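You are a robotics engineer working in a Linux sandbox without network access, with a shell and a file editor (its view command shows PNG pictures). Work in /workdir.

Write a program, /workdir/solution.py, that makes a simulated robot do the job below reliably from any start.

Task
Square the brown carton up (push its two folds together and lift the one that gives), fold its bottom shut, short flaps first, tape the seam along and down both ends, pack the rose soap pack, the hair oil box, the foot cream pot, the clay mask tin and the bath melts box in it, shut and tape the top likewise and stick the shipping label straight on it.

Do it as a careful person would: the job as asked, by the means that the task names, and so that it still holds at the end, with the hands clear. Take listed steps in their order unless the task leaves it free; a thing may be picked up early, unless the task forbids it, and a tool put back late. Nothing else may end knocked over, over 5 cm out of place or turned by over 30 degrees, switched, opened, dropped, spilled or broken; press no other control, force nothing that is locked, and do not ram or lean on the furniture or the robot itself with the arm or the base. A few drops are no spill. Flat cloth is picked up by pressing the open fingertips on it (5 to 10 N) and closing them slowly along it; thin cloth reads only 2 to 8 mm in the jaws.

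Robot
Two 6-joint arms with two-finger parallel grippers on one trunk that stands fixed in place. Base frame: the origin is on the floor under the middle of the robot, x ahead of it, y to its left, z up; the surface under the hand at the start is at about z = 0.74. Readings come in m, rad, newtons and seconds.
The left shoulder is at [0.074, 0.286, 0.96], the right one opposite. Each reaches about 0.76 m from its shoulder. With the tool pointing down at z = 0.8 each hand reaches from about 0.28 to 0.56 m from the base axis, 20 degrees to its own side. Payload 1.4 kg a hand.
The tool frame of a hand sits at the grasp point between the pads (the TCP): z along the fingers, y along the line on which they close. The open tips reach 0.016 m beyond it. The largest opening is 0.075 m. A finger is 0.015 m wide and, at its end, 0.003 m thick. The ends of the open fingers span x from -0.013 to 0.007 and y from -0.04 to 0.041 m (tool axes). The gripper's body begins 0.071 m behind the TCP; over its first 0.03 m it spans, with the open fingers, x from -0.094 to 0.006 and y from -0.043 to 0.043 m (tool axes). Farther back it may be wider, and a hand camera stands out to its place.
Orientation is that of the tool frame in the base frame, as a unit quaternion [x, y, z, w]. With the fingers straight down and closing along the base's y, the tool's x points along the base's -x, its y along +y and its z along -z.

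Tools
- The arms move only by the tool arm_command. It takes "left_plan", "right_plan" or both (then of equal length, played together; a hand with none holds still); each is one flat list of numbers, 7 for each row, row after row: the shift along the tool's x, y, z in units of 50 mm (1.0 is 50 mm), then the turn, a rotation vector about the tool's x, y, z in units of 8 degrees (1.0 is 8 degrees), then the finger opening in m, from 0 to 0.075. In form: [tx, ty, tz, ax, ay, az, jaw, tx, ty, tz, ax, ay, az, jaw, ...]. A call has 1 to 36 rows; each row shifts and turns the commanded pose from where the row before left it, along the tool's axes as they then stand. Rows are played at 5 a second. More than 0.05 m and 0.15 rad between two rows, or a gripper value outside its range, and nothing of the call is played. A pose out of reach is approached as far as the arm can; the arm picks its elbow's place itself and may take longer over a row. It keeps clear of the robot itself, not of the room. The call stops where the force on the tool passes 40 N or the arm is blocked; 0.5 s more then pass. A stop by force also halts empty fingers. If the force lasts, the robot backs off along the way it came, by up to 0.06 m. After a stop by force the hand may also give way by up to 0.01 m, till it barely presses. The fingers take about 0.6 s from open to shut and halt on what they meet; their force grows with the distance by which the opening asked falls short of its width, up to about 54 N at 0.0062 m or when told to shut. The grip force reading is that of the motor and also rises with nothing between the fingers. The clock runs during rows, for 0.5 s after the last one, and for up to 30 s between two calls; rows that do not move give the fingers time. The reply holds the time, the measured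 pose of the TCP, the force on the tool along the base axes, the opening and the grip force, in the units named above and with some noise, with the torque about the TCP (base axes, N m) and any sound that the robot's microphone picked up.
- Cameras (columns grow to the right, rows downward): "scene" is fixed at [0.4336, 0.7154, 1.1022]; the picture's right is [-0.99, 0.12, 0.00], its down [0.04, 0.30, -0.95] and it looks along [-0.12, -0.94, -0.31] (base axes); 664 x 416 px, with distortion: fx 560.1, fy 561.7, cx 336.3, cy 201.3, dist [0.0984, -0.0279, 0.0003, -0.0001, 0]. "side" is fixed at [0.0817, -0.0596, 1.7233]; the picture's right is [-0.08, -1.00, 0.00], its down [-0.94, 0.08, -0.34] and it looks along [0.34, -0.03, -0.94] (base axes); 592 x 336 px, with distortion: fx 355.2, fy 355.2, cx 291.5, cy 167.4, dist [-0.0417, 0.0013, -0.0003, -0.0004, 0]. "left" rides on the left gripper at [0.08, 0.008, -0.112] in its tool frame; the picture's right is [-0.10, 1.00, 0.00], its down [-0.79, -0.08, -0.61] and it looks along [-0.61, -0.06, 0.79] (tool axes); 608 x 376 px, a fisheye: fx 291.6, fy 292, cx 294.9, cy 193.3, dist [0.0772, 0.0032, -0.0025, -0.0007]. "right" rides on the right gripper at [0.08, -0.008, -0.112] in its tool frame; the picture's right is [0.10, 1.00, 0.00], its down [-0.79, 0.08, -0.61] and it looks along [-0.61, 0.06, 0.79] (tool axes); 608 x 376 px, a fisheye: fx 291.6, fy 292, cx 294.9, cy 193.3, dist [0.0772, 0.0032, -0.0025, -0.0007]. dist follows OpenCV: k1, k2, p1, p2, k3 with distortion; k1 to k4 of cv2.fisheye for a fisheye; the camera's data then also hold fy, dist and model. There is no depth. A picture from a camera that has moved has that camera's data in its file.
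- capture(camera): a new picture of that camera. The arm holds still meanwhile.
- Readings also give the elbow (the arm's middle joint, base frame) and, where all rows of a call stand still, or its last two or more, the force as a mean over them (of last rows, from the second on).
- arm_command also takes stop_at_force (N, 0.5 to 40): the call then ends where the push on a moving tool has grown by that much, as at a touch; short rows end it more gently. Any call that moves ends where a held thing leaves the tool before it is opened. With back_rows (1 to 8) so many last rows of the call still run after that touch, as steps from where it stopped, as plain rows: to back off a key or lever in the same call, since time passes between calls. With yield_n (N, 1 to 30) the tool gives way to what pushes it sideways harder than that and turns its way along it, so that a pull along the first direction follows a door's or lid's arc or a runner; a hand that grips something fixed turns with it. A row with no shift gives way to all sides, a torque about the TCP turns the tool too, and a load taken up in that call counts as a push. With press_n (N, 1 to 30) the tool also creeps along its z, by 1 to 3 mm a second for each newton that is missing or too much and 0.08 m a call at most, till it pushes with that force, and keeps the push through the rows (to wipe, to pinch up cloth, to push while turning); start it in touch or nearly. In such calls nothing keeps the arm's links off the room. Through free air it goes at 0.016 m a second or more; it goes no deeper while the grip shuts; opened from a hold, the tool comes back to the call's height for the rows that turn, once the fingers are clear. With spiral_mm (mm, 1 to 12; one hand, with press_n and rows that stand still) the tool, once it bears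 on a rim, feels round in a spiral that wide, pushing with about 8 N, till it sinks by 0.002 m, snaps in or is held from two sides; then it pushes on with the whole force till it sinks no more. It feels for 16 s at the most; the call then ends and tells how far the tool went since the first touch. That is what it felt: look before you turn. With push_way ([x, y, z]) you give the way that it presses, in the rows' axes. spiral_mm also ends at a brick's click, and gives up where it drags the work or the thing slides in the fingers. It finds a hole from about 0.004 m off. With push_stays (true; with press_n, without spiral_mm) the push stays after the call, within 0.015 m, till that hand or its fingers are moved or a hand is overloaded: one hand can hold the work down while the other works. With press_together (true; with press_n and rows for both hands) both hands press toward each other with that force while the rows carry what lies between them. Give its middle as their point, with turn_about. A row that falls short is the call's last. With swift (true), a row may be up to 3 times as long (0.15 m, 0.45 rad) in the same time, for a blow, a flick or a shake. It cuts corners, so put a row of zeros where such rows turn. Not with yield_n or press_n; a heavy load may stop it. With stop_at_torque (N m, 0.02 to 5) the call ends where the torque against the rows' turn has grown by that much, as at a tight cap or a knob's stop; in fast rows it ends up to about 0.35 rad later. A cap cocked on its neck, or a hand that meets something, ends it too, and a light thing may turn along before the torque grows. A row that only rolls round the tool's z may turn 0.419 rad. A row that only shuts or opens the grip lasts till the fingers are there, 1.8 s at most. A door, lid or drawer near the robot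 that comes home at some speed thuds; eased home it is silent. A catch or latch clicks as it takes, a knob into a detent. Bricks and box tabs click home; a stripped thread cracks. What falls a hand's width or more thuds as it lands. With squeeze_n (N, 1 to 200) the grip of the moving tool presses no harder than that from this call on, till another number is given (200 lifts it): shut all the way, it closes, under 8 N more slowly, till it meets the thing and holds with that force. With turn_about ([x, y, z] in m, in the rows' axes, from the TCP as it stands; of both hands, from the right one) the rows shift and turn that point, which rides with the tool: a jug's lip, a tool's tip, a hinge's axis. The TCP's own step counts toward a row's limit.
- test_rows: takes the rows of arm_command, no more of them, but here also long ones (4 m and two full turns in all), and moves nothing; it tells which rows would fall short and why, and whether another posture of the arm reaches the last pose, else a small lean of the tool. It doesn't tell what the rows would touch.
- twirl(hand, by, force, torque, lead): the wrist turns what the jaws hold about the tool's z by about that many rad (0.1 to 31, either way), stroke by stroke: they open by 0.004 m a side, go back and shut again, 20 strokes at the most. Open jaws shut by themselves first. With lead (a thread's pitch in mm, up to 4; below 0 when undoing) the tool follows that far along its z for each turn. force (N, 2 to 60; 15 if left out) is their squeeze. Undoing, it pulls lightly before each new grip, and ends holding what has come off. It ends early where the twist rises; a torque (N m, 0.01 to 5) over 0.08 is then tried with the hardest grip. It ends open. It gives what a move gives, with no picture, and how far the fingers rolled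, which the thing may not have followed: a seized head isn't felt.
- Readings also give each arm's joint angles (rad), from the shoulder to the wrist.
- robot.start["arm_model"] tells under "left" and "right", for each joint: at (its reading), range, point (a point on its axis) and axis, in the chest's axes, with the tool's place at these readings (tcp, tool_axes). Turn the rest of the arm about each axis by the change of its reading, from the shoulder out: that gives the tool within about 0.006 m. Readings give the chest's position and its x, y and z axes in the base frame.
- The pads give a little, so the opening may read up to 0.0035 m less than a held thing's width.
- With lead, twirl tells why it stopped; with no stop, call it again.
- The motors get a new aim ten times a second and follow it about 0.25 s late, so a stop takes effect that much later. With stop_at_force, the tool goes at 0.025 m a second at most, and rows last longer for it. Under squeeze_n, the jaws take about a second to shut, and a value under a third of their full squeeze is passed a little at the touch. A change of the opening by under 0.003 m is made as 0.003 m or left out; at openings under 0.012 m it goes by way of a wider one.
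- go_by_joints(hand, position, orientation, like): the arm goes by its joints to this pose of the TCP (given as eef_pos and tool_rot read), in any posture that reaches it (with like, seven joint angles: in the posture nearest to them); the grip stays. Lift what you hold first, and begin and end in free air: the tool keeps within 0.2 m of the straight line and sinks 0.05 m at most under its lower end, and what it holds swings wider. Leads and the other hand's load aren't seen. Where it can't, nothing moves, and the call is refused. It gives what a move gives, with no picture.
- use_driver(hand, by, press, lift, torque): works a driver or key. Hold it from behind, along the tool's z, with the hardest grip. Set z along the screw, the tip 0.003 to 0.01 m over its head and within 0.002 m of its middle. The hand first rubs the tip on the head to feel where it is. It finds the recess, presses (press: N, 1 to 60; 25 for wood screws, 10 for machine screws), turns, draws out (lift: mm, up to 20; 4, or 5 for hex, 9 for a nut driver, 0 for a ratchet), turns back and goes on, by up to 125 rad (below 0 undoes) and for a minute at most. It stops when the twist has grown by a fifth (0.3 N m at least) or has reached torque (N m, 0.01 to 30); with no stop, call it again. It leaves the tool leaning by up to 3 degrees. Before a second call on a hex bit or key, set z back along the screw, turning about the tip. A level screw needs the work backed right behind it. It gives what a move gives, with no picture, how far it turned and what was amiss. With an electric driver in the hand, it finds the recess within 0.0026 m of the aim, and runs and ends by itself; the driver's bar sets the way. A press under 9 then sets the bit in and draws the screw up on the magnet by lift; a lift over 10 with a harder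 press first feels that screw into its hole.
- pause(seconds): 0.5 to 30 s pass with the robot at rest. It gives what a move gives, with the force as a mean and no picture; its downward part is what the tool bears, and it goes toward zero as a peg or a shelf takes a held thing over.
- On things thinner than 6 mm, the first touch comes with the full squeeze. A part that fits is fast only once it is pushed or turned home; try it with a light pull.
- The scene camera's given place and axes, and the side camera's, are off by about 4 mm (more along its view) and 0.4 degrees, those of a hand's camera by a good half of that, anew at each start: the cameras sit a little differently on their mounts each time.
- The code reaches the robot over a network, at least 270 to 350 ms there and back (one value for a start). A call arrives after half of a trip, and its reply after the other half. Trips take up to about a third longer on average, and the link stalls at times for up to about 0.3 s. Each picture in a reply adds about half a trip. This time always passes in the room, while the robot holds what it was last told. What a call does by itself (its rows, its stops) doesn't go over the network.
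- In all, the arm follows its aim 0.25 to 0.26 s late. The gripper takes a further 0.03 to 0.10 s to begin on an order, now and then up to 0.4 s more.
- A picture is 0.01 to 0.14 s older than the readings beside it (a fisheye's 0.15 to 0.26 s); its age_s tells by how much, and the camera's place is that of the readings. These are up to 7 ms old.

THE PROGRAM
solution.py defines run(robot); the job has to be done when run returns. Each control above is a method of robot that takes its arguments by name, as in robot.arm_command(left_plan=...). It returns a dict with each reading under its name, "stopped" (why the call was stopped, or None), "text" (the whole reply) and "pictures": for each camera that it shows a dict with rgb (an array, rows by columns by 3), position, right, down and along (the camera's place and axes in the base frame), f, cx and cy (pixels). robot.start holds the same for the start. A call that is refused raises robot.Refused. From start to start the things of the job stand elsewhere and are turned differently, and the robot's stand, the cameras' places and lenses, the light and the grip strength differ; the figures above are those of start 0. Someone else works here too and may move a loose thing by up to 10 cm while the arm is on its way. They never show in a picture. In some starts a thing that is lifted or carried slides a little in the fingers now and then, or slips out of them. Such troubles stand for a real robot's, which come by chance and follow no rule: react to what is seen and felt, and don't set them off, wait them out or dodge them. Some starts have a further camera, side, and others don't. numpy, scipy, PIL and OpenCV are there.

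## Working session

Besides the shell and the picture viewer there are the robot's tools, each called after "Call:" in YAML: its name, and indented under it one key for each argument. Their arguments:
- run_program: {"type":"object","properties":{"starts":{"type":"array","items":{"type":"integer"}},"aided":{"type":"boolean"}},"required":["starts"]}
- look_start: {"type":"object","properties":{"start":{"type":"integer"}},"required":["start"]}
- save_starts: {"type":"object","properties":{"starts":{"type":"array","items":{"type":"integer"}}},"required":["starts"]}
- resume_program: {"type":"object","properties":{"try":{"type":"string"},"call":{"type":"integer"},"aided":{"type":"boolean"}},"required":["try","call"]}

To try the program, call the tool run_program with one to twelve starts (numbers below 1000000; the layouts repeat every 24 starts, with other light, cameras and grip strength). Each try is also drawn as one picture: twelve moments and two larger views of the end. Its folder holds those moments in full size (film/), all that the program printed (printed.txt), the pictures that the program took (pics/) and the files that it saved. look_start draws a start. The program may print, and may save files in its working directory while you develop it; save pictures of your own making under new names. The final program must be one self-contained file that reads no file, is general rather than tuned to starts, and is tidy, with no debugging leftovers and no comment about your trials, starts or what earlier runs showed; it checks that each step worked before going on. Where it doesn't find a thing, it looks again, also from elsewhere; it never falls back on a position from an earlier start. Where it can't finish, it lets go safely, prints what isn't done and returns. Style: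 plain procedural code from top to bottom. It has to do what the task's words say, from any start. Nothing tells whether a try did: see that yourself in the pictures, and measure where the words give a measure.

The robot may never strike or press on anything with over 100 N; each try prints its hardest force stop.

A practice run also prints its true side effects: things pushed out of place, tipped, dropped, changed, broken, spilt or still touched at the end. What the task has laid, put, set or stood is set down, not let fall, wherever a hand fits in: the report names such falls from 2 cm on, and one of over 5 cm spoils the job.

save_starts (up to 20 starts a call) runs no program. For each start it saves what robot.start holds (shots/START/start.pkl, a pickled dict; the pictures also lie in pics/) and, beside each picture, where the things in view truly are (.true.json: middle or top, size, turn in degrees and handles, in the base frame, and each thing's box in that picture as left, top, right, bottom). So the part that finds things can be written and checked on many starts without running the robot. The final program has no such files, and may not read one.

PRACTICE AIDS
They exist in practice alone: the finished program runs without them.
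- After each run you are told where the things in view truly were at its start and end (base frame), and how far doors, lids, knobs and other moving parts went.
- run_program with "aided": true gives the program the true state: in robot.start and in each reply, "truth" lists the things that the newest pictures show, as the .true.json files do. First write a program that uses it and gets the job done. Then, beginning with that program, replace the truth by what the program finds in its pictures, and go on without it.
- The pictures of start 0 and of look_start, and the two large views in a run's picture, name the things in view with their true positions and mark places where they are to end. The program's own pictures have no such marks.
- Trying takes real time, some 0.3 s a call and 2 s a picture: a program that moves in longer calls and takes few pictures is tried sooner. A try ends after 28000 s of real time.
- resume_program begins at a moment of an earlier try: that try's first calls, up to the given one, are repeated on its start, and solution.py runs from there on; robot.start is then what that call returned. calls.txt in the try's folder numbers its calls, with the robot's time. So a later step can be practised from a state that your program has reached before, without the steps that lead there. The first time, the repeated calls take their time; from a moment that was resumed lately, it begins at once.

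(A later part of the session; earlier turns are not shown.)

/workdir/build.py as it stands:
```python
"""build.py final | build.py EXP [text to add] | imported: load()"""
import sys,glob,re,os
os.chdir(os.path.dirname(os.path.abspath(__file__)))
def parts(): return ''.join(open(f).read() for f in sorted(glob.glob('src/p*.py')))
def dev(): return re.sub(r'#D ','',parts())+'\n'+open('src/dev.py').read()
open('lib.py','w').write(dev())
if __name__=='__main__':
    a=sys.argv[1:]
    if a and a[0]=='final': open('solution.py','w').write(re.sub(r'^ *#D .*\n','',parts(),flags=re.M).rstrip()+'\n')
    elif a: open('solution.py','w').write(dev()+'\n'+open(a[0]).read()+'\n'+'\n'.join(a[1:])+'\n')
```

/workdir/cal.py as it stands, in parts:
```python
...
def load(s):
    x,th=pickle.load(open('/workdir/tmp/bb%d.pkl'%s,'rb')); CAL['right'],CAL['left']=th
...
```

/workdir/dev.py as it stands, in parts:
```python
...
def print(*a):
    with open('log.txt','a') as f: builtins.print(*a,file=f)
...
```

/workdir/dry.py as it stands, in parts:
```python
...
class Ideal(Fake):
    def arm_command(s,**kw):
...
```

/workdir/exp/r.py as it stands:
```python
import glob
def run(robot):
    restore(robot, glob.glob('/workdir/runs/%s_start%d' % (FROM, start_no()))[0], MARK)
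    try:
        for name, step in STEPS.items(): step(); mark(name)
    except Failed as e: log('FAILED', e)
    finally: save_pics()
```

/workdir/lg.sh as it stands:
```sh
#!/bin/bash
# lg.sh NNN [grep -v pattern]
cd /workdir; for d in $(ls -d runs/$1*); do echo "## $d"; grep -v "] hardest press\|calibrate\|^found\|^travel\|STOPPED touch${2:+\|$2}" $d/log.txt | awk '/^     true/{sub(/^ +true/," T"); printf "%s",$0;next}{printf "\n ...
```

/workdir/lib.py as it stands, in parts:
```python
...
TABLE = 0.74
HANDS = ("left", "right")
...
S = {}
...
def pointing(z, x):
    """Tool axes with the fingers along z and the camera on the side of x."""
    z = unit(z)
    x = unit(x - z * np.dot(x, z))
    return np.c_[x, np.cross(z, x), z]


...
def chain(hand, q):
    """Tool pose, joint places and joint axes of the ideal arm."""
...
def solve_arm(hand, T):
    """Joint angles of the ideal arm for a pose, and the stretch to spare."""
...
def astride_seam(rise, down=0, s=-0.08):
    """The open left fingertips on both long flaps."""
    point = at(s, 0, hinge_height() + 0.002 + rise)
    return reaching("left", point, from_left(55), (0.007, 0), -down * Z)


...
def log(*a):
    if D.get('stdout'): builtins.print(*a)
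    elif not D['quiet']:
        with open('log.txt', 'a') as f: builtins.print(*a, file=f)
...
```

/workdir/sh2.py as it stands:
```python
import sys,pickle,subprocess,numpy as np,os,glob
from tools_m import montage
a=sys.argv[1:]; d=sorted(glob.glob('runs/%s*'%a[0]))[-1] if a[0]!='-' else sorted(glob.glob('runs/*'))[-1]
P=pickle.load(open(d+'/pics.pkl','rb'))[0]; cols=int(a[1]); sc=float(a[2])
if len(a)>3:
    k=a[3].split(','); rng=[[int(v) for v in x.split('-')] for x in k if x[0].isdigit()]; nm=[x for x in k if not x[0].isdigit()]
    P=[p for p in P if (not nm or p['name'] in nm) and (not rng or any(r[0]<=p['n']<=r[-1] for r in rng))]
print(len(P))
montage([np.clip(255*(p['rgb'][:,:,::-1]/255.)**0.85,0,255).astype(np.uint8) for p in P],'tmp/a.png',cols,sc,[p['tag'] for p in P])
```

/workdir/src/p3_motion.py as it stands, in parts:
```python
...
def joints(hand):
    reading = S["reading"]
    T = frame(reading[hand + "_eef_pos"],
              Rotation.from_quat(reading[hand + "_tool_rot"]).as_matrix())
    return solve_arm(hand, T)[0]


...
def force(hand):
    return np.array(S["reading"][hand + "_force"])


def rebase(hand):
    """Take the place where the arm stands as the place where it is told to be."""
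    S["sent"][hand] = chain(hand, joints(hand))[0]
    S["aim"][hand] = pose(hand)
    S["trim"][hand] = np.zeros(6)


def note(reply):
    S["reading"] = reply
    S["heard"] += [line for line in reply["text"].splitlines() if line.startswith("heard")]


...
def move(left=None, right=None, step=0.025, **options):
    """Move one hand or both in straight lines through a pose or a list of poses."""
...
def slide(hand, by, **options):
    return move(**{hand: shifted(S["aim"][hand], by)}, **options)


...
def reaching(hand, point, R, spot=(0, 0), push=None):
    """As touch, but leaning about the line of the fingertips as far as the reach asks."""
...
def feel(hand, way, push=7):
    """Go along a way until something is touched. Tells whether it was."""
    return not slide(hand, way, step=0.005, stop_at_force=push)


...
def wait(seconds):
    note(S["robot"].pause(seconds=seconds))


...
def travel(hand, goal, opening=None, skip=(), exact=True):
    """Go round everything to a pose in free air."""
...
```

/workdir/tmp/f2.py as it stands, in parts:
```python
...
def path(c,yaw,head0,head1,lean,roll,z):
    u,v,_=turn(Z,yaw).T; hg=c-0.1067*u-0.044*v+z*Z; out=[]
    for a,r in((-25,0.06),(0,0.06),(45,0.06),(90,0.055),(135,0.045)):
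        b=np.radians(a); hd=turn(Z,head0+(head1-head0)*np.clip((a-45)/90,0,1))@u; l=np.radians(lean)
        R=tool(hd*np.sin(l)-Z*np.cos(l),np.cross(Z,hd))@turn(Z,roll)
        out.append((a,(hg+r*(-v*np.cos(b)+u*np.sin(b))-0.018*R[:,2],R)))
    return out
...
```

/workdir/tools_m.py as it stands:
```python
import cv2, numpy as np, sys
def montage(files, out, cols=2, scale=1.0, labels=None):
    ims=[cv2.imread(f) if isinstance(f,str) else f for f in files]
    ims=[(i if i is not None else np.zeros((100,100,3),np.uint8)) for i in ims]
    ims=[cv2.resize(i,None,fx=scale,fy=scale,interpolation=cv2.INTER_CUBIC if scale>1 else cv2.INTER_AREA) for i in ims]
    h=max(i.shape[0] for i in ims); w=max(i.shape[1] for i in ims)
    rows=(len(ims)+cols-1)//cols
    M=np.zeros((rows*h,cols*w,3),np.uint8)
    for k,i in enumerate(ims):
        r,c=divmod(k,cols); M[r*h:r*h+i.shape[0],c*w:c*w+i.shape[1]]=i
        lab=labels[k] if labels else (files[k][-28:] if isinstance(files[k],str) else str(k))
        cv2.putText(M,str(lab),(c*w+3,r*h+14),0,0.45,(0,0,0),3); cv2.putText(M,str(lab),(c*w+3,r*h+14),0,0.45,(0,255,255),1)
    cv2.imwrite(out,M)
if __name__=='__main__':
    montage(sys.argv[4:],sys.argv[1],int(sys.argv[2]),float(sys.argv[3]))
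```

```bash
cd /workdir && head -30 runs/105_start21/calls.txt | cut -c1-300; cat > tmp/c3.py <<'E'
import sys; sys.path.insert(0,'/workdir')
from off import *
P,s=pickle.load(open('runs/105_start21/pics.pkl','rb')); S.update(s)
M=pickle.load(open('runs/105_start21/moves.pkl','rb'))
for n,h,p,trim,q,w,_ in M:
    if n<292: print(n,h,len(p),np.round(1000*chain(h,p[-1])[0][:3,3]),np.round(1000*chain(h,q)[0][:3,3]),np.round(np.degrees(p[-1]-q),1),'%.3f'%solve_arm(h,chain(h,q)[0])[1])
print(S['reading']['text']); print(S['sent']['left'][:3,3],S['aim']['left'][:3,3])
E
python3 tmp/c3.py
```

```text
1 1.8 s arm_command
2 5.3 s arm_command
3 5.7 s capture
4 6.3 s capture
5 11.4 s arm_command
6 11.8 s capture
7 18.6 s arm_command
8 18.9 s capture
9 26.4 s arm_command
10 26.8 s capture
11 35.3 s arm_command
12 37.4 s arm_command
13 37.8 s capture
14 42.9 s arm_command
15 43.3 s capture
16 47.1 s arm_command
17 47.4 s capture
18 54.0 s arm_command
19 54.4 s capture
20 56.6 s arm_command
21 57.0 s capture
22 61.9 s arm_command
23 62.3 s capture
24 68.0 s arm_command
25 68.3 s capture
26 73.6 s arm_command
27 77.3 s arm_command
28 77.6 s capture
29 82.4 s arm_command
30 82.8 s capture
269 right 30 [ 442. -431.  848.] [ 436. -423.  848.] [-0.   0.1 -0.2 -1.7  1.1  2.1] 0.161
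273 right 4 [ 441. -434.  758.] [ 457. -416.  788.] [ 0.1  1.8 -0.2  0.7 10.1  2.8] 0.174
274 right 2 [ 441. -434.  758.] [ 462. -425.  775.] [-0.1  0.2  0.3  3.5  7.2  1.6] 0.172
275 right 2 [ 441. -434.  758.] [ 462. -425.  774.] [-0.1  0.2 -0.2  4.3  7.4  0.7] 0.174
277 left 1 [291. -62. 883.] [ 317. -101.  939.] [ 0.4  3.1 -2.6 18.1  0.1 -0.3] 0.215
278 right 4 [ 463. -430.  870.] [ 466. -434.  870.] [ 0.1  0.4 -0.7  2.4 -0.5  1. ] 0.158
279 right 30 [ 509. -322. 1121.] [ 500. -321. 1129.] [ 0.5  2.7 -2.2  0.9  0.7  0.5] 0.118
280 right 2 [ 509. -322. 1121.] [ 507. -319. 1124.] [-0.   0.6 -0.3 -0.1  0.7  0.6] 0.113
281 right 2 [ 509. -322. 1121.] [ 507. -320. 1123.] [ 0.1  0.6 -0.5  0.2  0.7  0.4] 0.113
286 right 4 [ 496. -318. 1050.] [ 493. -315. 1047.] [-0.2 -0.2  0.1 -1.4  0.3  0.4] 0.130
287 right 2 [ 496. -318. 1050.] [ 497. -318. 1050.] [ 0.  -0.  -0.1  0.2  0.3  0.4] 0.130
288 left 5 [270. -30. 854.] [311. -97. 926.] [ 0.6  2.9  0.6 20.4  0.9 -0.6] 0.209
289 right 1 [ 492. -313. 1050.] [ 482. -312. 1046.] [-0.   2.  -2.1 -0.9 -0.9  1.4] 0.142
290 right 1 [ 498. -311. 1052.] [ 488. -310. 1048.] [-0.   2.  -2.5 -0.5 -0.6  1.8] 0.138
291 right 1 [ 501. -310. 1054.] [ 491. -309. 1050.] [ 0.   1.7 -1.9 -1.3 -0.4  1.8] 0.133
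t: 638.2
left_eef_pos: [0.3197, -0.1086, 0.9467]
left_tool_rot: [0.382, 0.769, -0.227, 0.46]
left_force: [-0.2, 2.3, 6.4]
left_torque: [-0.02, -0.02, -0.05]
left_width: 0.0503
left_finger_force: 0.3
left_joint angles: [1.033, 0.199, 0.0, 2.105, -0.236, 1.672, 0.052]
left_elbow: [0.0968, 0.2379, 1.2189]
right_eef_pos: [0.4125, -0.2155, 1.1435]
right_tool_rot: [-0.286, 0.804, 0.162, 0.495]
right_force: [0.0, -0.5, -5.4]
right_torque: [0.08, 0.0, 0.03]
right_width: 0.0218
right_finger_force: 54.2
right_joint angles: [0.03, -0.267, 0.0, 1.74, 0.663, 1.019, -0.346]
right_elbow: [0.0099, -0.301, 1.2151]
right joints allow a turn about the tool's z of: [2.443, -1.745]
chest position: [-0.0, 0.0, 0.9599]
chest axes: [[1.0, 0.0, 0.0001], [0.0, 1.0, 0.0], [-0.0001, 0.0, 1.0]]
stops so far: 1, the hardest at 40 N
[ 0.273 -0.029  0.857] [ 0.273 -0.015  0.843]
```

```bash
cd /workdir && grep -rh "passed its limit" runs/*/printed.txt runs/*/log.txt 2>/dev/null | awk '{print length($0) "\t" $0}' | sort -rn | cut -f2- | head -4 | cut -c1-700; cat > tmp/c3.py <<'E'
import sys; sys.path.insert(0,'/workdir')
from off import *
for r in ('103','104','105'):
  P,s=pickle.load(open('runs/%s_start21/pics.pkl'%r,'rb')); S.update(s)
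  M=pickle.load(open('runs/%s_start21/moves.pkl'%r,'rb'))
  for n,h,p,trim,q,w,_ in M:
    if (n<279 and n>272) or (h=='left' and n<295): print(r,n,h,len(p),np.round(1000*chain(h,p[-1])[0][:3,3]),np.round(1000*chain(h,q)[0][:3,3]),np.round(np.degrees(p[-1]-q),1))
E
python3 tmp/c3.py; python3 sh2.py 105_start21 3 0.7 right,left,scene,269-290
```

```text
stopped in row 17 (right hand): the force on the tool passed its limit at 46 N (the readings are from after the stop); the commanded pose is now the measured one
   [821] STOPPED stopped in row 19 (right hand): the force on the tool passed its limit at 44 N (the readings are fro
   [820] STOPPED stopped in row 19 (right hand): the force on the tool passed its limit at 44 N (the readings are fro
   [818] STOPPED stopped in row 4 (right hand): the force on the tool passed its limit at 44 N (the readings are from
103 273 right 4 [ 441. -434.  758.] [ 457. -416.  789.] [ 0.1  1.8  0.1  0.4 10.   2.9]
103 274 right 2 [ 441. -434.  758.] [ 472. -424.  783.] [-0.2  0.4 -0.1  6.7  9.9  1.1]
103 275 right 2 [ 441. -434.  758.] [ 442. -432.  752.] [-0.  -1.2 -0.2  1.1  1.  -1.5]
103 277 right 4 [ 442. -433.  858.] [ 432. -434.  838.] [-0.2 -1.9 -0.8 -0.4 -2.5 -1.9]
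103 278 right 30 [ 509. -322. 1121.] [ 511. -327. 1102.] [-0.3 -1.4 -0.4 -1.2 -3.5 -2.3]
103 288 left 1 [290. -63. 883.] [ 318. -106.  936.] [ 0.4  1.3  0.7 14.   0.3 -0.4]
103 289 left 1 [290. -63. 883.] [ 318. -106.  936.] [ 0.4  1.3  0.7 14.   0.3 -0.4]
103 290 left 3 [293. -67. 887.] [ 319. -108.  938.] [ 0.4  1.   1.2 12.9  0.3 -0.3]
103 291 left 3 [296. -71. 890.] [ 320. -109.  938.] [ 0.4  0.9  0.9 12.4  0.2 -0.2]
103 292 left 3 [296. -71. 890.] [ 320. -109.  939.] [ 0.4  0.9  0.9 12.4  0.2 -0.2]
103 293 left 2 [296. -71. 890.] [ 321. -109.  939.] [ 0.4  1.   0.9 12.5  0.2 -0.2]
103 294 left 2 [296. -71. 890.] [ 321. -109.  939.] [ 0.4  1.   0.8 12.5  0.1 -0.2]
104 273 right 4 [ 441. -434.  758.] [ 457. -417.  788.] [0.1 1.7 0.2 0.4 9.9 3. ]
104 274 right 2 [ 441. -434.  758.] [ 463. -427.  775.] [-0.1  0.2 -0.1  4.8  7.1  1.5]
104 275 right 2 [ 441. -434.  758.] [ 463. -427.  774.] [-0.1  0.1  0.1  4.5  7.2  0.6]
104 277 right 4 [ 442. -433.  858.] [ 433. -434.  840.] [-0.2 -1.9 -0.4 -0.9 -2.3 -2.8]
104 278 right 30 [ 509. -322. 1121.] [ 509. -327. 1101.] [-0.3 -1.3 -0.2 -1.9 -3.7 -2.7]
104 290 left 3 [268. -27. 851.] [ 315. -103.  927.] [ 0.5  1.8  2.1 21.5  0.4 -0.9]
104 292 left 1 [268. -27. 851.] [ 315. -103.  927.] [ 0.5  1.8  2.  21.6  0.4 -0.9]
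104 294 left 1 [268. -27. 851.] [ 315. -103.  927.] [ 0.5  1.7  2.1 21.6  0.4 -0.9]
105 273 right 4 [ 441. -434.  758.] [ 457. -416.  788.] [ 0.1  1.8 -0.2  0.7 10.1  2.8]
105 274 right 2 [ 441. -434.  758.] [ 462. -425.  775.] [-0.1  0.2  0.3  3.5  7.2  1.6]
105 275 right 2 [ 441. -434.  758.] [ 462. -425.  774.] [-0.1  0.2 -0.2  4.3  7.4  0.7]
105 277 left 1 [291. -62. 883.] [ 317. -101.  939.] [ 0.4  3.1 -2.6 18.1  0.1 -0.3]
105 278 right 4 [ 463. -430.  870.] [ 466. -434.  870.] [ 0.1  0.4 -0.7  2.4 -0.5  1. ]
105 288 left 5 [270. -30. 854.] [311. -97. 926.] [ 0.6  2.9  0.6 20.4  0.9 -0.6]
5
```

View /workdir/runs/105_start21/film.png

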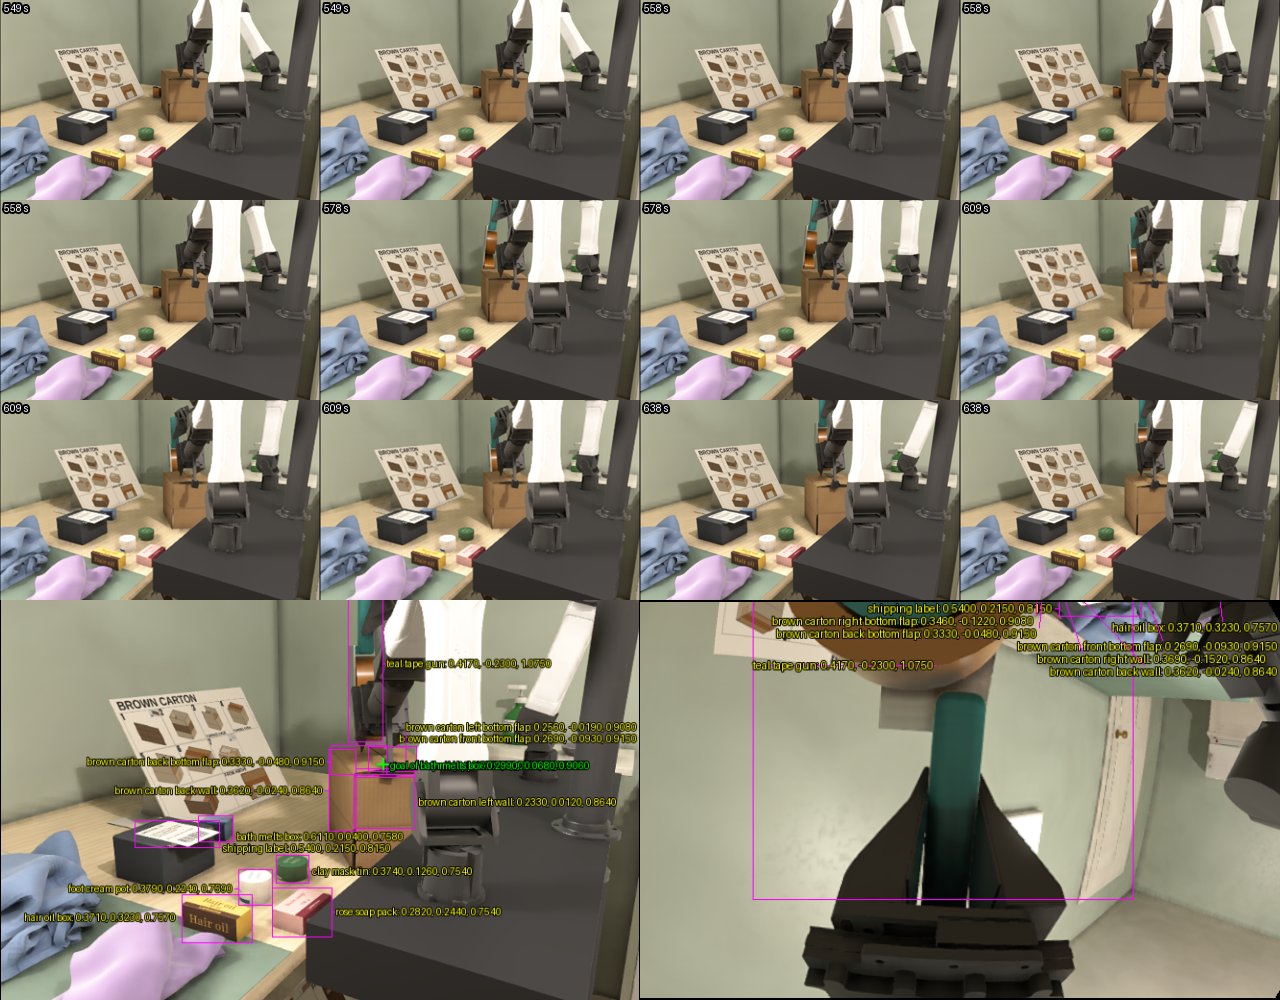

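View /workdir/tmp/a.png

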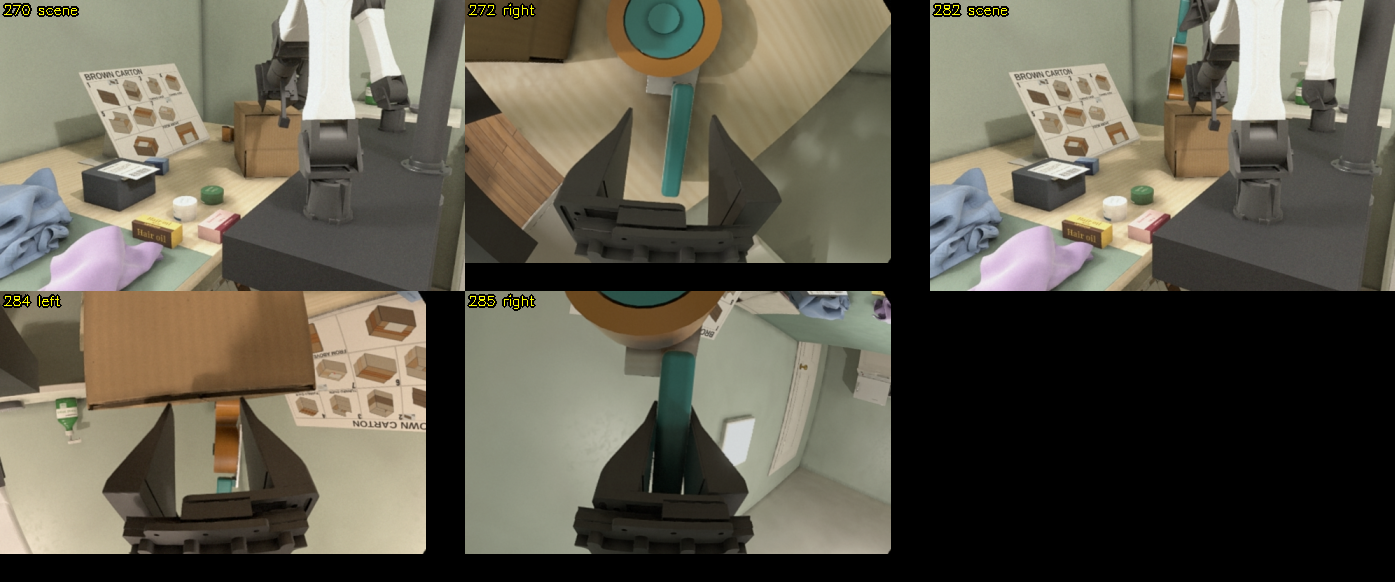

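```bash
cd /workdir && cat src/p8_track.py; grep -n -A14 "^def gun_blocks" src/*.py
```

```text
# ---------------------------------------------------------- keeping track of things
# The carton's frame lies on the table under it: s (axis u) runs along it to the
# right, and t (axis v) across it, away from the robot.

def axes():
    R = turn(Z, S["places"]["carton"][2])
    return R[:, 0], R[:, 1]


def at(s, t, z):
    return apply(flat(*S["places"]["carton"][:3], TABLE), [s, t, z])


def lying(x, y, yaw, shear):
    return moved(lying_frame(x, y, yaw, shear), carton_blocks(shear, lower=S["lower"]))


def hinge_height():
    """How high the upper rim of the standing carton is over the table."""
    return 2 * HALF_HEIGHT + (BOARD / 2 if S["lower"][0] else FLAP)


def standing(x, y, yaw, shear, *upper):
    T = flat(x, y, yaw, TABLE + hinge_height() - HALF_HEIGHT)
    return moved(T, carton_blocks(shear, upper, S["lower"]))


def expect(shape, *values):
    """Note the form that the carton has, or should have by now."""
    S["shape"], S["places"]["carton"] = shape, np.array(values, float)
    S["things"]["carton"] = shape(*values)


def all_but(*names):
    return [b for name, some in S["things"].items() if name not in names for b in some]


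def look_at(hand, target, away=0.2):
    """Bring a hand's camera to where it has a good view of a point."""
    out = unit((target - arm_base(hand)) * [1, 1, 0])

    def viewing(more, swing, lean):
        way = turn(Z, swing * SIDE[hand]) @ out
        z = sin(lean) * way - cos(lean) * Z
        return [frame(target - (away + more) * z, pointing(z, -way))]

    how, room = choose(hand, viewing, grid([0, 0.06, 0.12], [0, -25, 25, 50], [35, 20, 50, 5]), enough=0.02)
    if room > 0.006:
        travel(hand, viewing(*how)[0], exact=False)


def free_hands():
    """The hands that hold nothing and are clear of the carton."""
    return [hand for hand in HANDS if S["held"][hand] is None
            and block_gap(arm_balls(hand, joints(hand)), S["things"].get("carton", [])) > 0.012]


def other_views(target, away, hands=HANDS):
    """Pictures of a place from elsewhere, by hands that are free. They go back afterwards."""
    pics = []
    for hand in hands:
        before = S["aim"][hand]
        if hand in free_hands():
            with contextlib.suppress(Failed):
                look_at(hand, target, away)
                pics.append(snap(hand))
            travel(hand, before, exact=False)
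    return pics


def snaps(*hands):
    return [snap(name) for name in (*fixed_cameras(), *hands)]


def support(pics, blocks, cover):
    """The share of a shape's edges that the pictures show."""
    weights = [each[-1] for each in sightings(pics, blocks, cover, 2)]
    return sum(w.sum() for w in weights) / (sum(len(w) for w in weights) + 10)


def fit_carton(pics, values, scan):
    spread, cover = [0.015, 0.015, 5, 6, 8, 8, 8, 8][:len(values)], all_but("carton")
    for _ in range(2 if scan else 1):
        for k, choices in scan:
            tries = [np.where(np.arange(len(values)) == k, choice, values) for choice in choices]
            values = max(tries, key=lambda v: support(pics, S["shape"](*v), cover))
        values, share, _ = fit(pics, S["shape"], values, spread, cover, (18, 12, 8, 5, 3, 2.5))
    return values, share


def search_carton(pics, values, span, swing):
    """Guesses at where the carton has got to, by its colour."""
    x, y, yaw, *form = values
    inside = filling(S["shape"](0, 0, 0, *form), 3)
    low, high = inside.min(0), inside.max(0)
    around = ring(*(low + high)[:2] / 2, TABLE, *(high - low)[:2] * 0.65 + 0.02, 16)
    near = np.arange(-span, span + 0.01, 0.03)
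    found = search(pics, [(inside, CARD, 0.85), (around, WOOD, 0.15)],
                   grid(x + near, y + near, yaw + np.arange(-swing, swing + 1, 10)), (0.03, 0.03, 10), 2)
    return [np.r_[place + [0, 0, more], form] for place, _ in found for more in (0, -12, 12)]


def see_carton(*hands, scan=()):
    """Find the carton anew, scanning some values (index, choices). Tells whether it has moved."""
    before = S["places"]["carton"]
    pics = snaps(*hands)
    for attempt, needed in enumerate((0.47, 0.44, 0.4)):
        if attempt:
            pics += other_views(at(0, 0, 0.08), 0.18 + 0.07 * attempt)
        values, share = fit_carton(pics, before, scan)
        #D log("   seen", values, "%.2f" % share, compare(values))
        if share < 0.5:
            guesses = search_carton(pics, before, 0.12 + 0.03 * attempt, 30 + 30 * attempt)
            fits = sorted((fit_carton(pics, guess, ()) for guess in guesses), key=lambda each: -each[1])
            values, share = max([(values, share)] + [fit_carton(pics, v, scan) for v, _ in fits[:2]],
                                key=lambda each: each[1])
            #D log("   searched", values, "%.2f" % share, compare(values))
        if share > needed:
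            expect(S["shape"], *values)
            return np.linalg.norm((values - before)[:3] * [1, 1, 0.003]) > 0.015
    raise Failed("the carton is not seen")


def see_thing(name, *hands):
    """Find a thing on the table anew. Tells whether it has moved."""
    x, y, yaw = before = S["places"][name]
    pics = snaps(*hands)
    for attempt in range(4):
        if attempt:
            aside = 0.06 * (attempt - 1) * turn(Z, 150 * attempt)[0]
            pics += other_views(np.array([x, y, TABLE]) + aside, 0.24)
        for span, count, needed in ((0.021, 1, 0.5), (0.14 + 0.07 * attempt, 3 + attempt, 0.36)):
            place, quality = locate(name, pics, (x - span, x + span), (y - span, y + span), count)
            #D log("   seen", name, place, "%.2f" % quality, compare_thing(name, place))
            if quality > needed:
                if name in GOODS:
                    place[2] = yaw + wrap(place[2] - yaw, 180) * (not GOODS[name][1])
                remember(name, place)
                distance = np.linalg.norm((place - before)[:2])
                if name == "gun" and distance > 0.025 and "gun's own place" in S:
                    S["gun's own place"] = S["gun's own place"] + place - before
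                return distance > 0.015
    raise Failed("the %s is not seen" % name)


def approach(hovers, opening, name="carton"):
    """Bring hands to the poses that hovers() gives, anew if the thing turns out to have moved."""
    for _ in range(4):
        poses = hovers()
        for hand in sorted(poses, key=lambda hand: -ease(hand, poses[hand], opening, [name])):
            travel(hand, poses[hand], opening, exact=False)
        if not (see_carton(*poses) if name == "carton" else see_thing(name, *poses)):
            return
    raise Failed("the %s does not stay in its place" % name)


src/p6_things.py:52:def gun_blocks(x, y, yaw):
src/p6_things.py-53-    """Roll, handle and roller of the tape gun that lies with its roller at (x, y)."""
src/p6_things.py-54-    T = flat(x, y, yaw, GUN_HEIGHT)
src/p6_things.py-55-    return [block((-0.157, -0.049), (0.006, 0.114), (-0.024, 0.024), T, True),
src/p6_things.py-56-            block((-0.29, -0.163), (0.0205, 0.0425), (-0.016, 0.018), T),
src/p6_things.py-57-            block((-0.012, 0.012), (-0.012, 0.012), (-0.024, 0.024), T, True)]
src/p6_things.py-58-
src/p6_things.py-59-
src/p6_things.py-60-def card_blocks(x, y, yaw):
src/p6_things.py-61-    """The instruction card that leans at the back of the table, and the room behind it."""
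src/p6_things.py-62-    T = flat(x, y, yaw, TABLE)
src/p6_things.py-63-    return [block((0, 0.003), (-0.21, 0.21), (0, 0.3), T @ frame(R=turn(Y, 27))),
src/p6_things.py-64-            block((0.01, 0.3), (-0.21, 0.21), (0, 0.02), T)]
src/p6_things.py-65-
src/p6_things.py-66-
```

```bash
cd /workdir && cat > tmp/c4.py <<'E'
import sys; sys.path.insert(0,'/workdir')
from off import *
for r in ('7','21','0'):
  for k in (0,1,2,3,4,5,6,7,9,12,14,16):
    try: s,d=pickle.load(open('runs/095_start%s/mark_%d.pkl'%(r,k),'rb'))
    except: continue
    S.update(s); out=[]
    for h in HANDS:
        T=chain(h,joints(h))[0]; E=S['sent'][h]
        out+=[h[0],np.round(1000*(T[:3,3]-E[:3,3])).astype(int),np.round(np.degrees(joints(h)-solve_arm(h,E)[0]),1),'trim',np.round(np.degrees(S['trim'][h]),1)]
    print(r,k,*out)
E
python3 tmp/c4.py | tr -s ' '; grep -c STOPPED runs/095_*/log.txt
```

```text
7 0 l [ 2 1 -2] [ 0.2 0.2 0.4 -0.7 0.5 0.7] trim [0. 0. 0. 0. 0. 0.] r [ 1 -1 -2] [ 0.1 0.1 0.4 -0.7 0.4 0.5] trim [0. 0. 0. 0. 0. 0.]
7 1 l [ 2 1 -2] [ 0.2 0.2 0.4 -0.7 0.5 0.7] trim [0. 0. 0. 0. 0. 0.] r [ 1 -1 -2] [ 0.1 0.1 0.4 -0.7 0.4 0.5] trim [0. 0. 0. 0. 0. 0.]
7 2 l [-6 2 -3] [ 0.6 -1. 1.7 -0.4 0. -1. ] trim [0. 0. 0. 0. 0. 0.] r [ 1 -1 0] [ 0. 0.2 -0.2 -0.2 0.5 0.7] trim [ 0.1 -0.4 0.1 -0.3 -0.2 0.5]
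7 3 l [-3 -4 -2] [ 0.6 -0.3 1.4 -1.9 0. -0.8] trim [-0.2 -0.3 -0.7 2.1 -0.1 0.2] r [ 3 -1 0] [-0.1 0. 0.1 -0.8 0.3 -0.1] trim [ 0.2 -0.1 0.3 -0.6 -0.4 0.6]
7 4 l [-3 2 -8] [ 0.2 0.9 0.8 -1. 0.2 -0. ] trim [-0.5 0.1 -1.3 0.8 -0.7 0.1] r [4 1 0] [-0.1 0.1 0. -1.1 -0.1 0.3] trim [ 0.1 -0.2 0.1 -0.4 -0.3 -0.5]
7 5 l [-6 3 -5] [ 0.4 -1. 2.1 -0.6 -0.3 -1. ] trim [-0.3 1.3 -2.3 0.6 -0.8 1. ] r [3 0 0] [ 0.2 0.4 -0.3 -0.3 -0.3 -0.1] trim [-0.1 0.1 0.3 -1.1 -1.6 -0.2]
7 6 l [ 2 -1 0] [ 0.1 0.2 0.3 -1.7 0.4 -0.6] trim [-0.3 -0.3 -1.5 2.2 -0.4 0.5] r [ 0 -2 -6] [ 0.1 0.5 0. -0.4 1.2 -0.4] trim [ 0.1 -0.6 0.2 0.1 0.6 0.7]
7 7 l [ 0 -3 -4] [ 0.3 -1.3 3.5 -3.1 0.3 -0.5] trim [-0.3 1.7 -2.3 2.3 0. 0.8] r [ 4 0 -3] [ 0.1 0.2 0.4 -1.2 0.1 0.1] trim [ 0.1 -0.2 -0. -0.3 0.5 -0.4]
7 9 l [1 0 0] [ 0.2 0.2 -0.2 -0. 0.4 0.5] trim [0.1 0.3 0. 0.8 0.4 0.6] r [ 4 1 -3] [-0.2 0.1 0.6 -1.5 -0.7 -0.5] trim [ 0.1 0.4 -0.1 -0.7 1.8 0.2]
7 12 l [ 1 -2 0] [ 0.4 -0.1 0.1 -0.1 -0.1 0.6] trim [-0.2 -0.2 0.1 1.6 -0.2 -0.3] r [ 4 -1 -2] [ 0.2 0.1 0.5 -1.3 1. 0.7] trim [-0. 0.5 -0.4 0.1 -2.3 -0.2]
7 14 l [ 1 0 -4] [ 0.1 0.4 -0.3 0.5 0.4 0.3] trim [-0.1 0.5 -0.4 -0.6 -0.4 -0.4] r [ 3 2 -2] [ 0.2 -0. 0.6 -1.4 0.1 0.3] trim [-0.2 0.8 -0.9 0.2 -0.8 -0.6]
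7 16 l [-3 1 -2] [ 0.1 -0.2 0.3 0.6 -0. -0.3] trim [-0.2 0.1 0.2 -1.2 -0.7 -0.7] r [ 0 -2 -2] [ 0.2 -1.4 3. -2.2 0.9 -0.4] trim [-0.2 0.8 -1.6 0.5 -0.4 -0.1]
21 0 l [1 2 0] [-0.1 0.2 -0.1 -0.4 0.1 -0. ] trim [0. 0. 0. 0. 0. 0.] r [ 2 0 -2] [ 0.4 -0. 0.6 -0.9 0.6 1. ] trim [0. 0. 0. 0. 0. 0.]
21 1 l [1 2 0] [-0.1 0.2 -0.1 -0.4 0.1 -0. ] trim [0. 0. 0. 0. 0. 0.] r [ 2 0 -2] [ 0.4 -0. 0.6 -0.9 0.6 1. ] trim [0. 0. 0. 0. 0. 0.]
21 2 l [-3 -1 0] [ 1. 0.5 -0.7 1. 1. 0.2] trim [0. 0. 0. 0. 0. 0.] r [ 1 0 -1] [ 0.2 0.2 0.1 -0.2 0.7 0.7] trim [-0.1 0. -0.1 -0.3 0.1 0.4]
21 3 l [ 2 -7 0] [ 0.4 1.2 -1.1 -0.6 0.4 -0.1] trim [-0.6 -0.5 0.3 -1.4 -0.8 0.6] r [ 5 1 -1] [ 0.2 0.6 -0.5 -0.7 0.5 0.1] trim [-0. -0.5 0.6 -1. -0.5 0.1]
21 4 l [ 0 -4 -5] [ 0.9 0.7 -0.7 1.1 1.5 -0.2] trim [-0.5 -1.4 1. -0.8 -1.3 -0.2] r [4 4 1] [ 0.3 0.1 -0.4 -1. -0.1 0.6] trim [-0.2 -0.6 0.5 -1. -0.5 -0.8]
21 5 l [-3 -3 -4] [ 0.7 0.9 -0.7 0.8 0.6 -0.2] trim [-0.5 -0.5 0.7 -0.1 -1.4 -0.1] r [ 2 1 -1] [ 0.3 -0. 0.3 -0.6 -0.4 -0.4] trim [ 0.1 0.4 -0.2 -0.7 -1.4 -0.6]
21 6 l [ 3 -6 3] [ 0.7 0.5 -0.5 -1.7 1.5 0.4] trim [-0.1 -0.6 1. -1.5 -0.2 -0.5] r [ 0 -1 -6] [ 0.2 0.1 0.6 -0.8 1. -0.4] trim [ 0.1 -0.2 -0.6 0.5 0.7 0.6]
21 7 l [ 4 -8 -1] [ 0.2 0.6 -0.2 -1.8 0.2 0.5] trim [-0.3 -1.5 1.7 -1.7 -0.2 0.4] r [6 3 0] [ 0.3 0.3 -0.4 -1. -0.3 0.1] trim [-0.2 0. 0. -0.6 0.3 -0.8]
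21 9 l [0 0 0] [-0. 0. -0. 0. 0. -0.] trim [0. 0. 0. 0. 0. 0.] r [ 4 3 -1] [ 0. 0.4 -0.1 -1.1 -0.4 -0.3] trim [0. 0. 0. 0. 0. 0.]
21 12 l [ 1 -1 5] [ 0.8 0.9 -1.7 1.4 1. 1.3] trim [0. 0. 0. 0. 0. 0.] r [ 5 1 -3] [ 0. 0.3 0.1 -1.2 0.3 0.4] trim [ 0.1 0.5 -0.2 -0.5 -2.2 0.3]
21 14 l [3 0 3] [-0.2 -0.3 -0.2 0.4 0.3 1.4] trim [ 0.4 0.3 1. -2.3 0.1 -1.1] r [ 3 2 -1] [ 0.3 -0.2 0.5 -1.3 0.1 0.1] trim [-0.1 0.2 -0.2 -0.5 -0.5 -0.2]
0 0 l [-1 1 -2] [-0.4 -0.3 0.6 -0.6 0.1 0.5] trim [0. 0. 0. 0. 0. 0.] r [ 3 -1 -1] [ 0.2 0.4 0.1 -0.8 0.2 0.8] trim [0. 0. 0. 0. 0. 0.]
0 1 l [-1 1 -2] [-0.4 -0.3 0.6 -0.6 0.1 0.5] trim [0. 0. 0. 0. 0. 0.] r [ 3 -1 -1] [ 0.2 0.4 0.1 -0.8 0.2 0.8] trim [0. 0. 0. 0. 0. 0.]
0 2 l [-3 4 1] [ 0.3 -1.2 1. 0. 0.2 -0.2] trim [0. 0. 0. 0. 0. 0.] r [0 0 2] [ 0.2 -0.5 0.4 -0.6 0.7 0.2] trim [ 0. -0.5 0.3 -0.4 -0.4 0.6]
0 3 l [ 3 -3 1] [-0.3 0.4 -0.1 -0.8 -0.3 -0.1] trim [-0.1 -0.2 -0.3 0.2 -1.1 -0.5] r [ 3 1 -1] [ 0.1 -0.1 0.4 -1.1 0.4 0. ] trim [-0. -0.1 0.1 -1. -0.1 -0.4]
0 4 l [ 1 -1 1] [ 0.3 0.3 -0.1 -0.6 0.8 0.4] trim [-0.4 0.5 -0.1 -1.4 -1.2 -0.6] r [5 1 0] [-0.2 -0.2 0.5 -1.8 -0.2 -0.1] trim [-0.1 -0.3 0.6 -1.2 -0.3 -0.4]
runs/095_start0/log.txt:3
runs/095_start13/log.txt:11
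runs/095_start16/log.txt:8
runs/095_start20/log.txt:3
runs/095_start21/log.txt:11
runs/095_start23/log.txt:5
runs/095_start7/log.txt:6
runs/095_start9/log.txt:2
```

```bash
cd /workdir && cat > tmp/x3.py <<'E'
def off(tag):
    log(tag,'t=%.1f'%S['reading']['t'],*[(h[0],np.round(np.degrees(joints(h)-solve_arm(h,S['sent'][h])[0]),1),np.round(force(h))) for h in HANDS])
def resync(hand):
    r=S['reading']; S['sent'][hand]=chain(hand,joints(hand))[0]
    note(S['robot'].go_by_joints(hand=hand,position=list(r[hand+'_eef_pos']),orientation=list(r[hand+'_tool_rot']),like=list(r[hand+'_joint angles'])))
    log(S['reading']['stopped'], S['reading']['text'][:300] if hand=='x' else '')
def a():
    off('start'); resync('right'); off('resynced right'); log(S['reading']['text'])
    wait(2); off('later')
    p=np.array([0.36,-0.42,TABLE]); T=reaching('right',p+0.03*Z,pointing(-Z,-X))
    travel('right',T,0.0); off('hover')
    feel('right',-0.05*Z,15); off('felt'); wait(1); off('waited')
    S['trim']['right']*=0; slide('right',0.1*Z); slide('right',[0.08,0,0.1]); off('up plain')
    move(right=T); move(left=astride_seam(0,29)); off('29'); wait(2); off('29 later')
    done=S['robot'].arm_command(right_plan=[0,0,0.1,0,0,0,0]*10,stop_at_force=15); note(done); log(done['stopped'])
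    for h in HANDS: resync(h); off('resync '+h)
    rebase0=dict(S['sent']); rebase('right'); S['sent']['right']=rebase0['right']
    move(left=astride_seam(0,28)); off('left again')
    slide('right',0.1*Z); slide('right',[0.08,0,0.1]); off('up synced'); wait(3); off('later')
E
python3 build.py exp/r.py "FROM='095';MARK='ready5';STEPS=dict(a=lambda:a())" "$(cat tmp/x3.py)"
```

```text
(no output)
```

Call:
resume_program:
  try: "095_start21"
  call: 268

```text
start 21: the program ran to its end; ended at 592 s after 20 calls; force stops 0; side effects: order carton back bottom is still touched; order carton front bottom is still touched; picture: runs/106_start21/film.png
truly, at the start (base frame, m): brown carton middle [0.425, -0.055, 0.742], turned -90.0 degrees; rose soap pack middle [0.282, 0.244, 0.754], turned -91.0 degrees; brown carton inside top [0.383, -0.055, 0.818], turned -90.0 degrees; hair oil box middle [0.371, 0.323, 0.757], turned -178.0 degrees; foot cream pot middle [0.379, 0.224, 0.759], turned 116.0 degrees; clay mask tin middle [0.375, 0.123, 0.754], turned 92.0 degrees; bath melts box middle [0.611, 0.04, 0.758], turned -162.0 degrees; shipping label middle [0.54, 0.215, 0.815], turned -90.0 degrees; brown carton left bottom flap middle [0.343, -0.025, 0.748], turned to 0.0 degrees (shut 90.0, open 0.0); brown carton front bottom flap middle [0.339, -0.055, 0.742], turned to 0.0 degrees (shut 90.0, open 0.0); purple face cloth middle [0.352, 0.485, 0.768], its own corners [[0.375, 0.597, 0.743], [0.41, 0.48, 0.745], [0.318, 0.37, 0.743], [0.416, 0.502, 0.786]], 21% lying open; brown carton back bottom flap middle [0.339, -0.205, 0.751], turned to 0.0 degrees (shut 90.0, open 0.0); brown carton left wall middle [0.425, -0.025, 0.748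], turned to 2.0 degrees (shut 90.0, open 0.0); brown carton right bottom flap middle [0.343, -0.235, 0.744], turned to -0.0 degrees (shut 90.0, open 0.0); brown carton back wall middle [0.425, -0.205, 0.751], turned to 178.0 degrees (shut 90.0, open 0.0); brown carton left top flap middle [0.507, -0.025, 0.748], turned to 0.0 degrees (shut 90.0, open 0.0)
truly, at the end (base frame, m): brown carton middle [0.314, -0.211, 0.864], turned -53.0 degrees; rose soap pack middle [0.282, 0.244, 0.754], turned -91.0 degrees; brown carton inside top [0.376, -0.165, 0.906], turned -53.0 degrees; hair oil box middle [0.371, 0.323, 0.757], turned -178.0 degrees; foot cream pot middle [0.379, 0.224, 0.759], turned 116.0 degrees; clay mask tin middle [0.374, 0.126, 0.754], turned 91.0 degrees; bath melts box middle [0.611, 0.04, 0.758], turned -162.0 degrees; shipping label middle [0.54, 0.215, 0.815], turned -90.0 degrees; brown carton left bottom flap middle [0.335, -0.114, 0.908], turned to 89.7 degrees (shut 90.0, open 0.0); brown carton left wall middle [0.314, -0.082, 0.864], turned to 87.4 degrees (shut 90.0, open 0.0); brown carton front bottom flap middle [0.345, -0.188, 0.912], turned to 89.9 degrees (shut 90.0, open 0.0); brown carton back bottom flap middle [0.41, -0.148, 0.912], turned to 89.9 degrees (shut 90.0, open 0.0); brown carton left top flap middle [0.314, -0.082, 0.781], turned to -0.0 degrees (shut 90.0, open 0.0); brown carton back wall middle [0.441, -0.125, 0.864], turned to 92.6 degrees (shut 90.0, open 0.0); brown carton right bottom flap middle [0.42, -0.222, 0.908], turned to 89.7 degrees (shut 90.0, open 0.0); brown carton right wall middle [0.442, -0.254, 0.864], turned to 87.4 degrees (shut 90.0, open 0.0)
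truly, parts that move: brown carton left bottom flap turns from 90 (shut) to 0 (open) degrees: 0 at the start, 0 to 90 on the way, 89.7 at the end; brown carton front bottom flap turns from 90 (shut) to 0 (open) degrees: 0 at the start, 0 to 90.3 on the way, 89.9 at the end; brown carton back bottom flap turns from 90 (shut) to 0 (open) degrees: 0 at the start, 0 to 90.3 on the way, 89.9 at the end; brown carton left wall turns from 90 (shut) to 0 (open) degrees: 2 at the start, 2 to 87.4 on the way, 87.4 at the end; brown carton right bottom flap turns from 90 (shut) to 0 (open) degrees: -0 at the start, -0 to 90 on the way, 89.7 at the end; brown carton back wall turns from 90 (shut) to 0 (open) degrees: 178 at the start, 92.6 to 178 on the way, 92.6 at the end; brown carton left top flap turns from 90 (shut) to 0 (open) degrees: 0 at the start, 0 to 0 on the way, -0 at the end; brown carton front top flap turns from 90 (shut) to 0 (open) degrees: 0.6 at the start, 0.6 to 0.6 on the way, 0.6 at the end
```

```bash
cd /workdir; N=150 W=220 ./lg.sh 106
```

```text
## runs/106_start21

start t=550.4 ('l', array([ 0.4, -0.4, -1.3, -13.2, 0.7, 1. ]), array([-0., 0., 17.])) ('r', array([ 0.4, 0.4, 0.2, -1.2, 0.2, 1.2]), array([-0., -0., -2.]))
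None 
resynced right t=551.5 ('l', array([ 0.4, -0.4, -1.3, -13.2, 0.7, 1. ]), array([-0., -0., 17.])) ('r', array([ 0. , 0.1, -0. , 0.5, -0. , -0.2]), array([ 2., -1., 0.]))
t: 551.5
left_eef_pos: [0.3184, -0.1053, 0.9357]
left_tool_rot: [0.385, 0.783, -0.211, 0.44]
left_force: [-0.2, -0.4, 16.9]
left_torque: [-0.18, 0.09, -0.05]
left_width: 0.0503
left_finger_force: 0.1
left_joint angles: [1.037, 0.218, 0.0, 2.08, -0.171, 1.684, 0.059]
left_elbow: [0.0991, 0.234, 1.2178]
right_eef_pos: [0.4219, -0.44, 0.8079]
right_tool_rot: [-0.363, 0.919, 0.069, 0.139]
right_force: [2.1, -0.8, 0.3]
right_torque: [0.02, 0.02, 0.01]
right_width: 0.0598
right_finger_force: 0.0
right_joint angles: [-0.394, 0.574, 0.0, 1.772, 0.689, 1.278, -1.131]
right_elbow: [0.211, -0.363, 1.1819]
chest position: [-0.0001, 0.0002, 0.96]
chest axes: [[1.0, 0.0, 0.0002], [0.0, 1.0, -0.0001], [-0.0002, 0.0001, 1.0]]
later t=554.5 ('l', array([ 0.4, -0.4, -1.3, -13.2, 0.7, 1. ]), array([-0., 0., 17.])) ('r', array([ 0.1, 0.1, -0. , 0.4, 0.1, -0.1]), array([ 1., -1., -0.]))
hover t=561.6 ('l', array([ 0.4, -0.4, -1.4, -13.2, 0.8, 1. ]), array([-0., 0., 17.])) ('r', array([ 0.1, -0.1, 0.2, 0.2, -0.5, 0. ]), array([ 3., -2., -2.]))
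felt t=565.5 ('l', array([ 0.3, -0.5, -0.7, -5.5, 0.4, 0.6]), array([ 1., -0., 10.])) ('r', array([-0.1, -0.1, 0.1, -0.1, -0. , -0.1]), array([1., 1., 3.]))
waited t=567.4 ('l', array([ 0.3, -0.5, -0.6, -5.5, 0.4, 0.5]), array([ 1., -1., 10.])) ('r', array([-0.1, -0.1, 0.1, -0.1, -0. , -0.1]), array([1., 1., 3.]))
up plain t=571.2 ('l', array([ 0.3, -0.5, -0.6, -5.5, 0.4, 0.5]), array([ 1., -1., 11.])) ('r', array([ 0.1, -0.1, -0.1, -1.6, 0. , -0.5]), array([-5., 1., -1.]))
29 t=575.1 ('l', array([ -0.1, -1.9, -1.4, -18. , 0. , 0.9]), array([-0., -1., 26.])) ('r', array([ 0.1, 0.3, -0.4, -0.2, 0. , 0.3]), array([-0., 1., 2.]))
29 later t=578.0 ('l', array([ -0.2, -1.9, -1.4, -18. , 0. , 0.9]), array([ 0., -2., 27.])) ('r', array([ 0.1, 0.2, -0.3, -0.3, 0. , 0.2]), array([-1., 1., 1.]))
stopped in row 9 (right hand): the force on the tool changed by as much as was asked; the commanded pose now lies on the row's line, as far along as the tool got
None 
resync left t=581.8 ('l', array([-0.1, -0.1, -0.2, -1.9, 0.2, -0.1]), array([-0., -0., 2.])) ('r', array([-0.1, 4.3, 1.1, -5.1, 0.1, 0.1]), array([-2., 1., 2.]))
None 
resync right t=582.9 ('l', array([-0. , -0.1, -0.3, -2.1, 0.1, -0.2]), array([-0., 1., 2.])) ('r', array([ 0., -0., 0., 0., -0., 0.]), array([-1., 0., 1.]))
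left again t=584.2 ('l', array([ 0. , -0.8, -0.4, -7.1, 0.3, 0.2]), array([ 0., -1., 7.])) ('r', array([-0. , -0.1, 0.1, -0.1, -0.1, -0. ]), array([-1., -0., 0.]))
up synced t=588.0 ('l', array([-0.1, -0.8, -0.6, -6.7, 0.2, 0.2]), array([-0., -1., 7.])) ('r', array([-0.1, -0.3, 0.6, -1.7, -0.1, -0.6]), array([-5., 1., -1.]))
later t=591.9 ('l', array([-0.1, -0.8, -0.6, -6.7, 0.2, 0.2]), array([-0., -0., 7.])) ('r', array([-0. , -0.5, 0.8, -0.6, 0. , -0.4]), array([-5., 1., -2.]))
== a5 at call 288 t=592 
```

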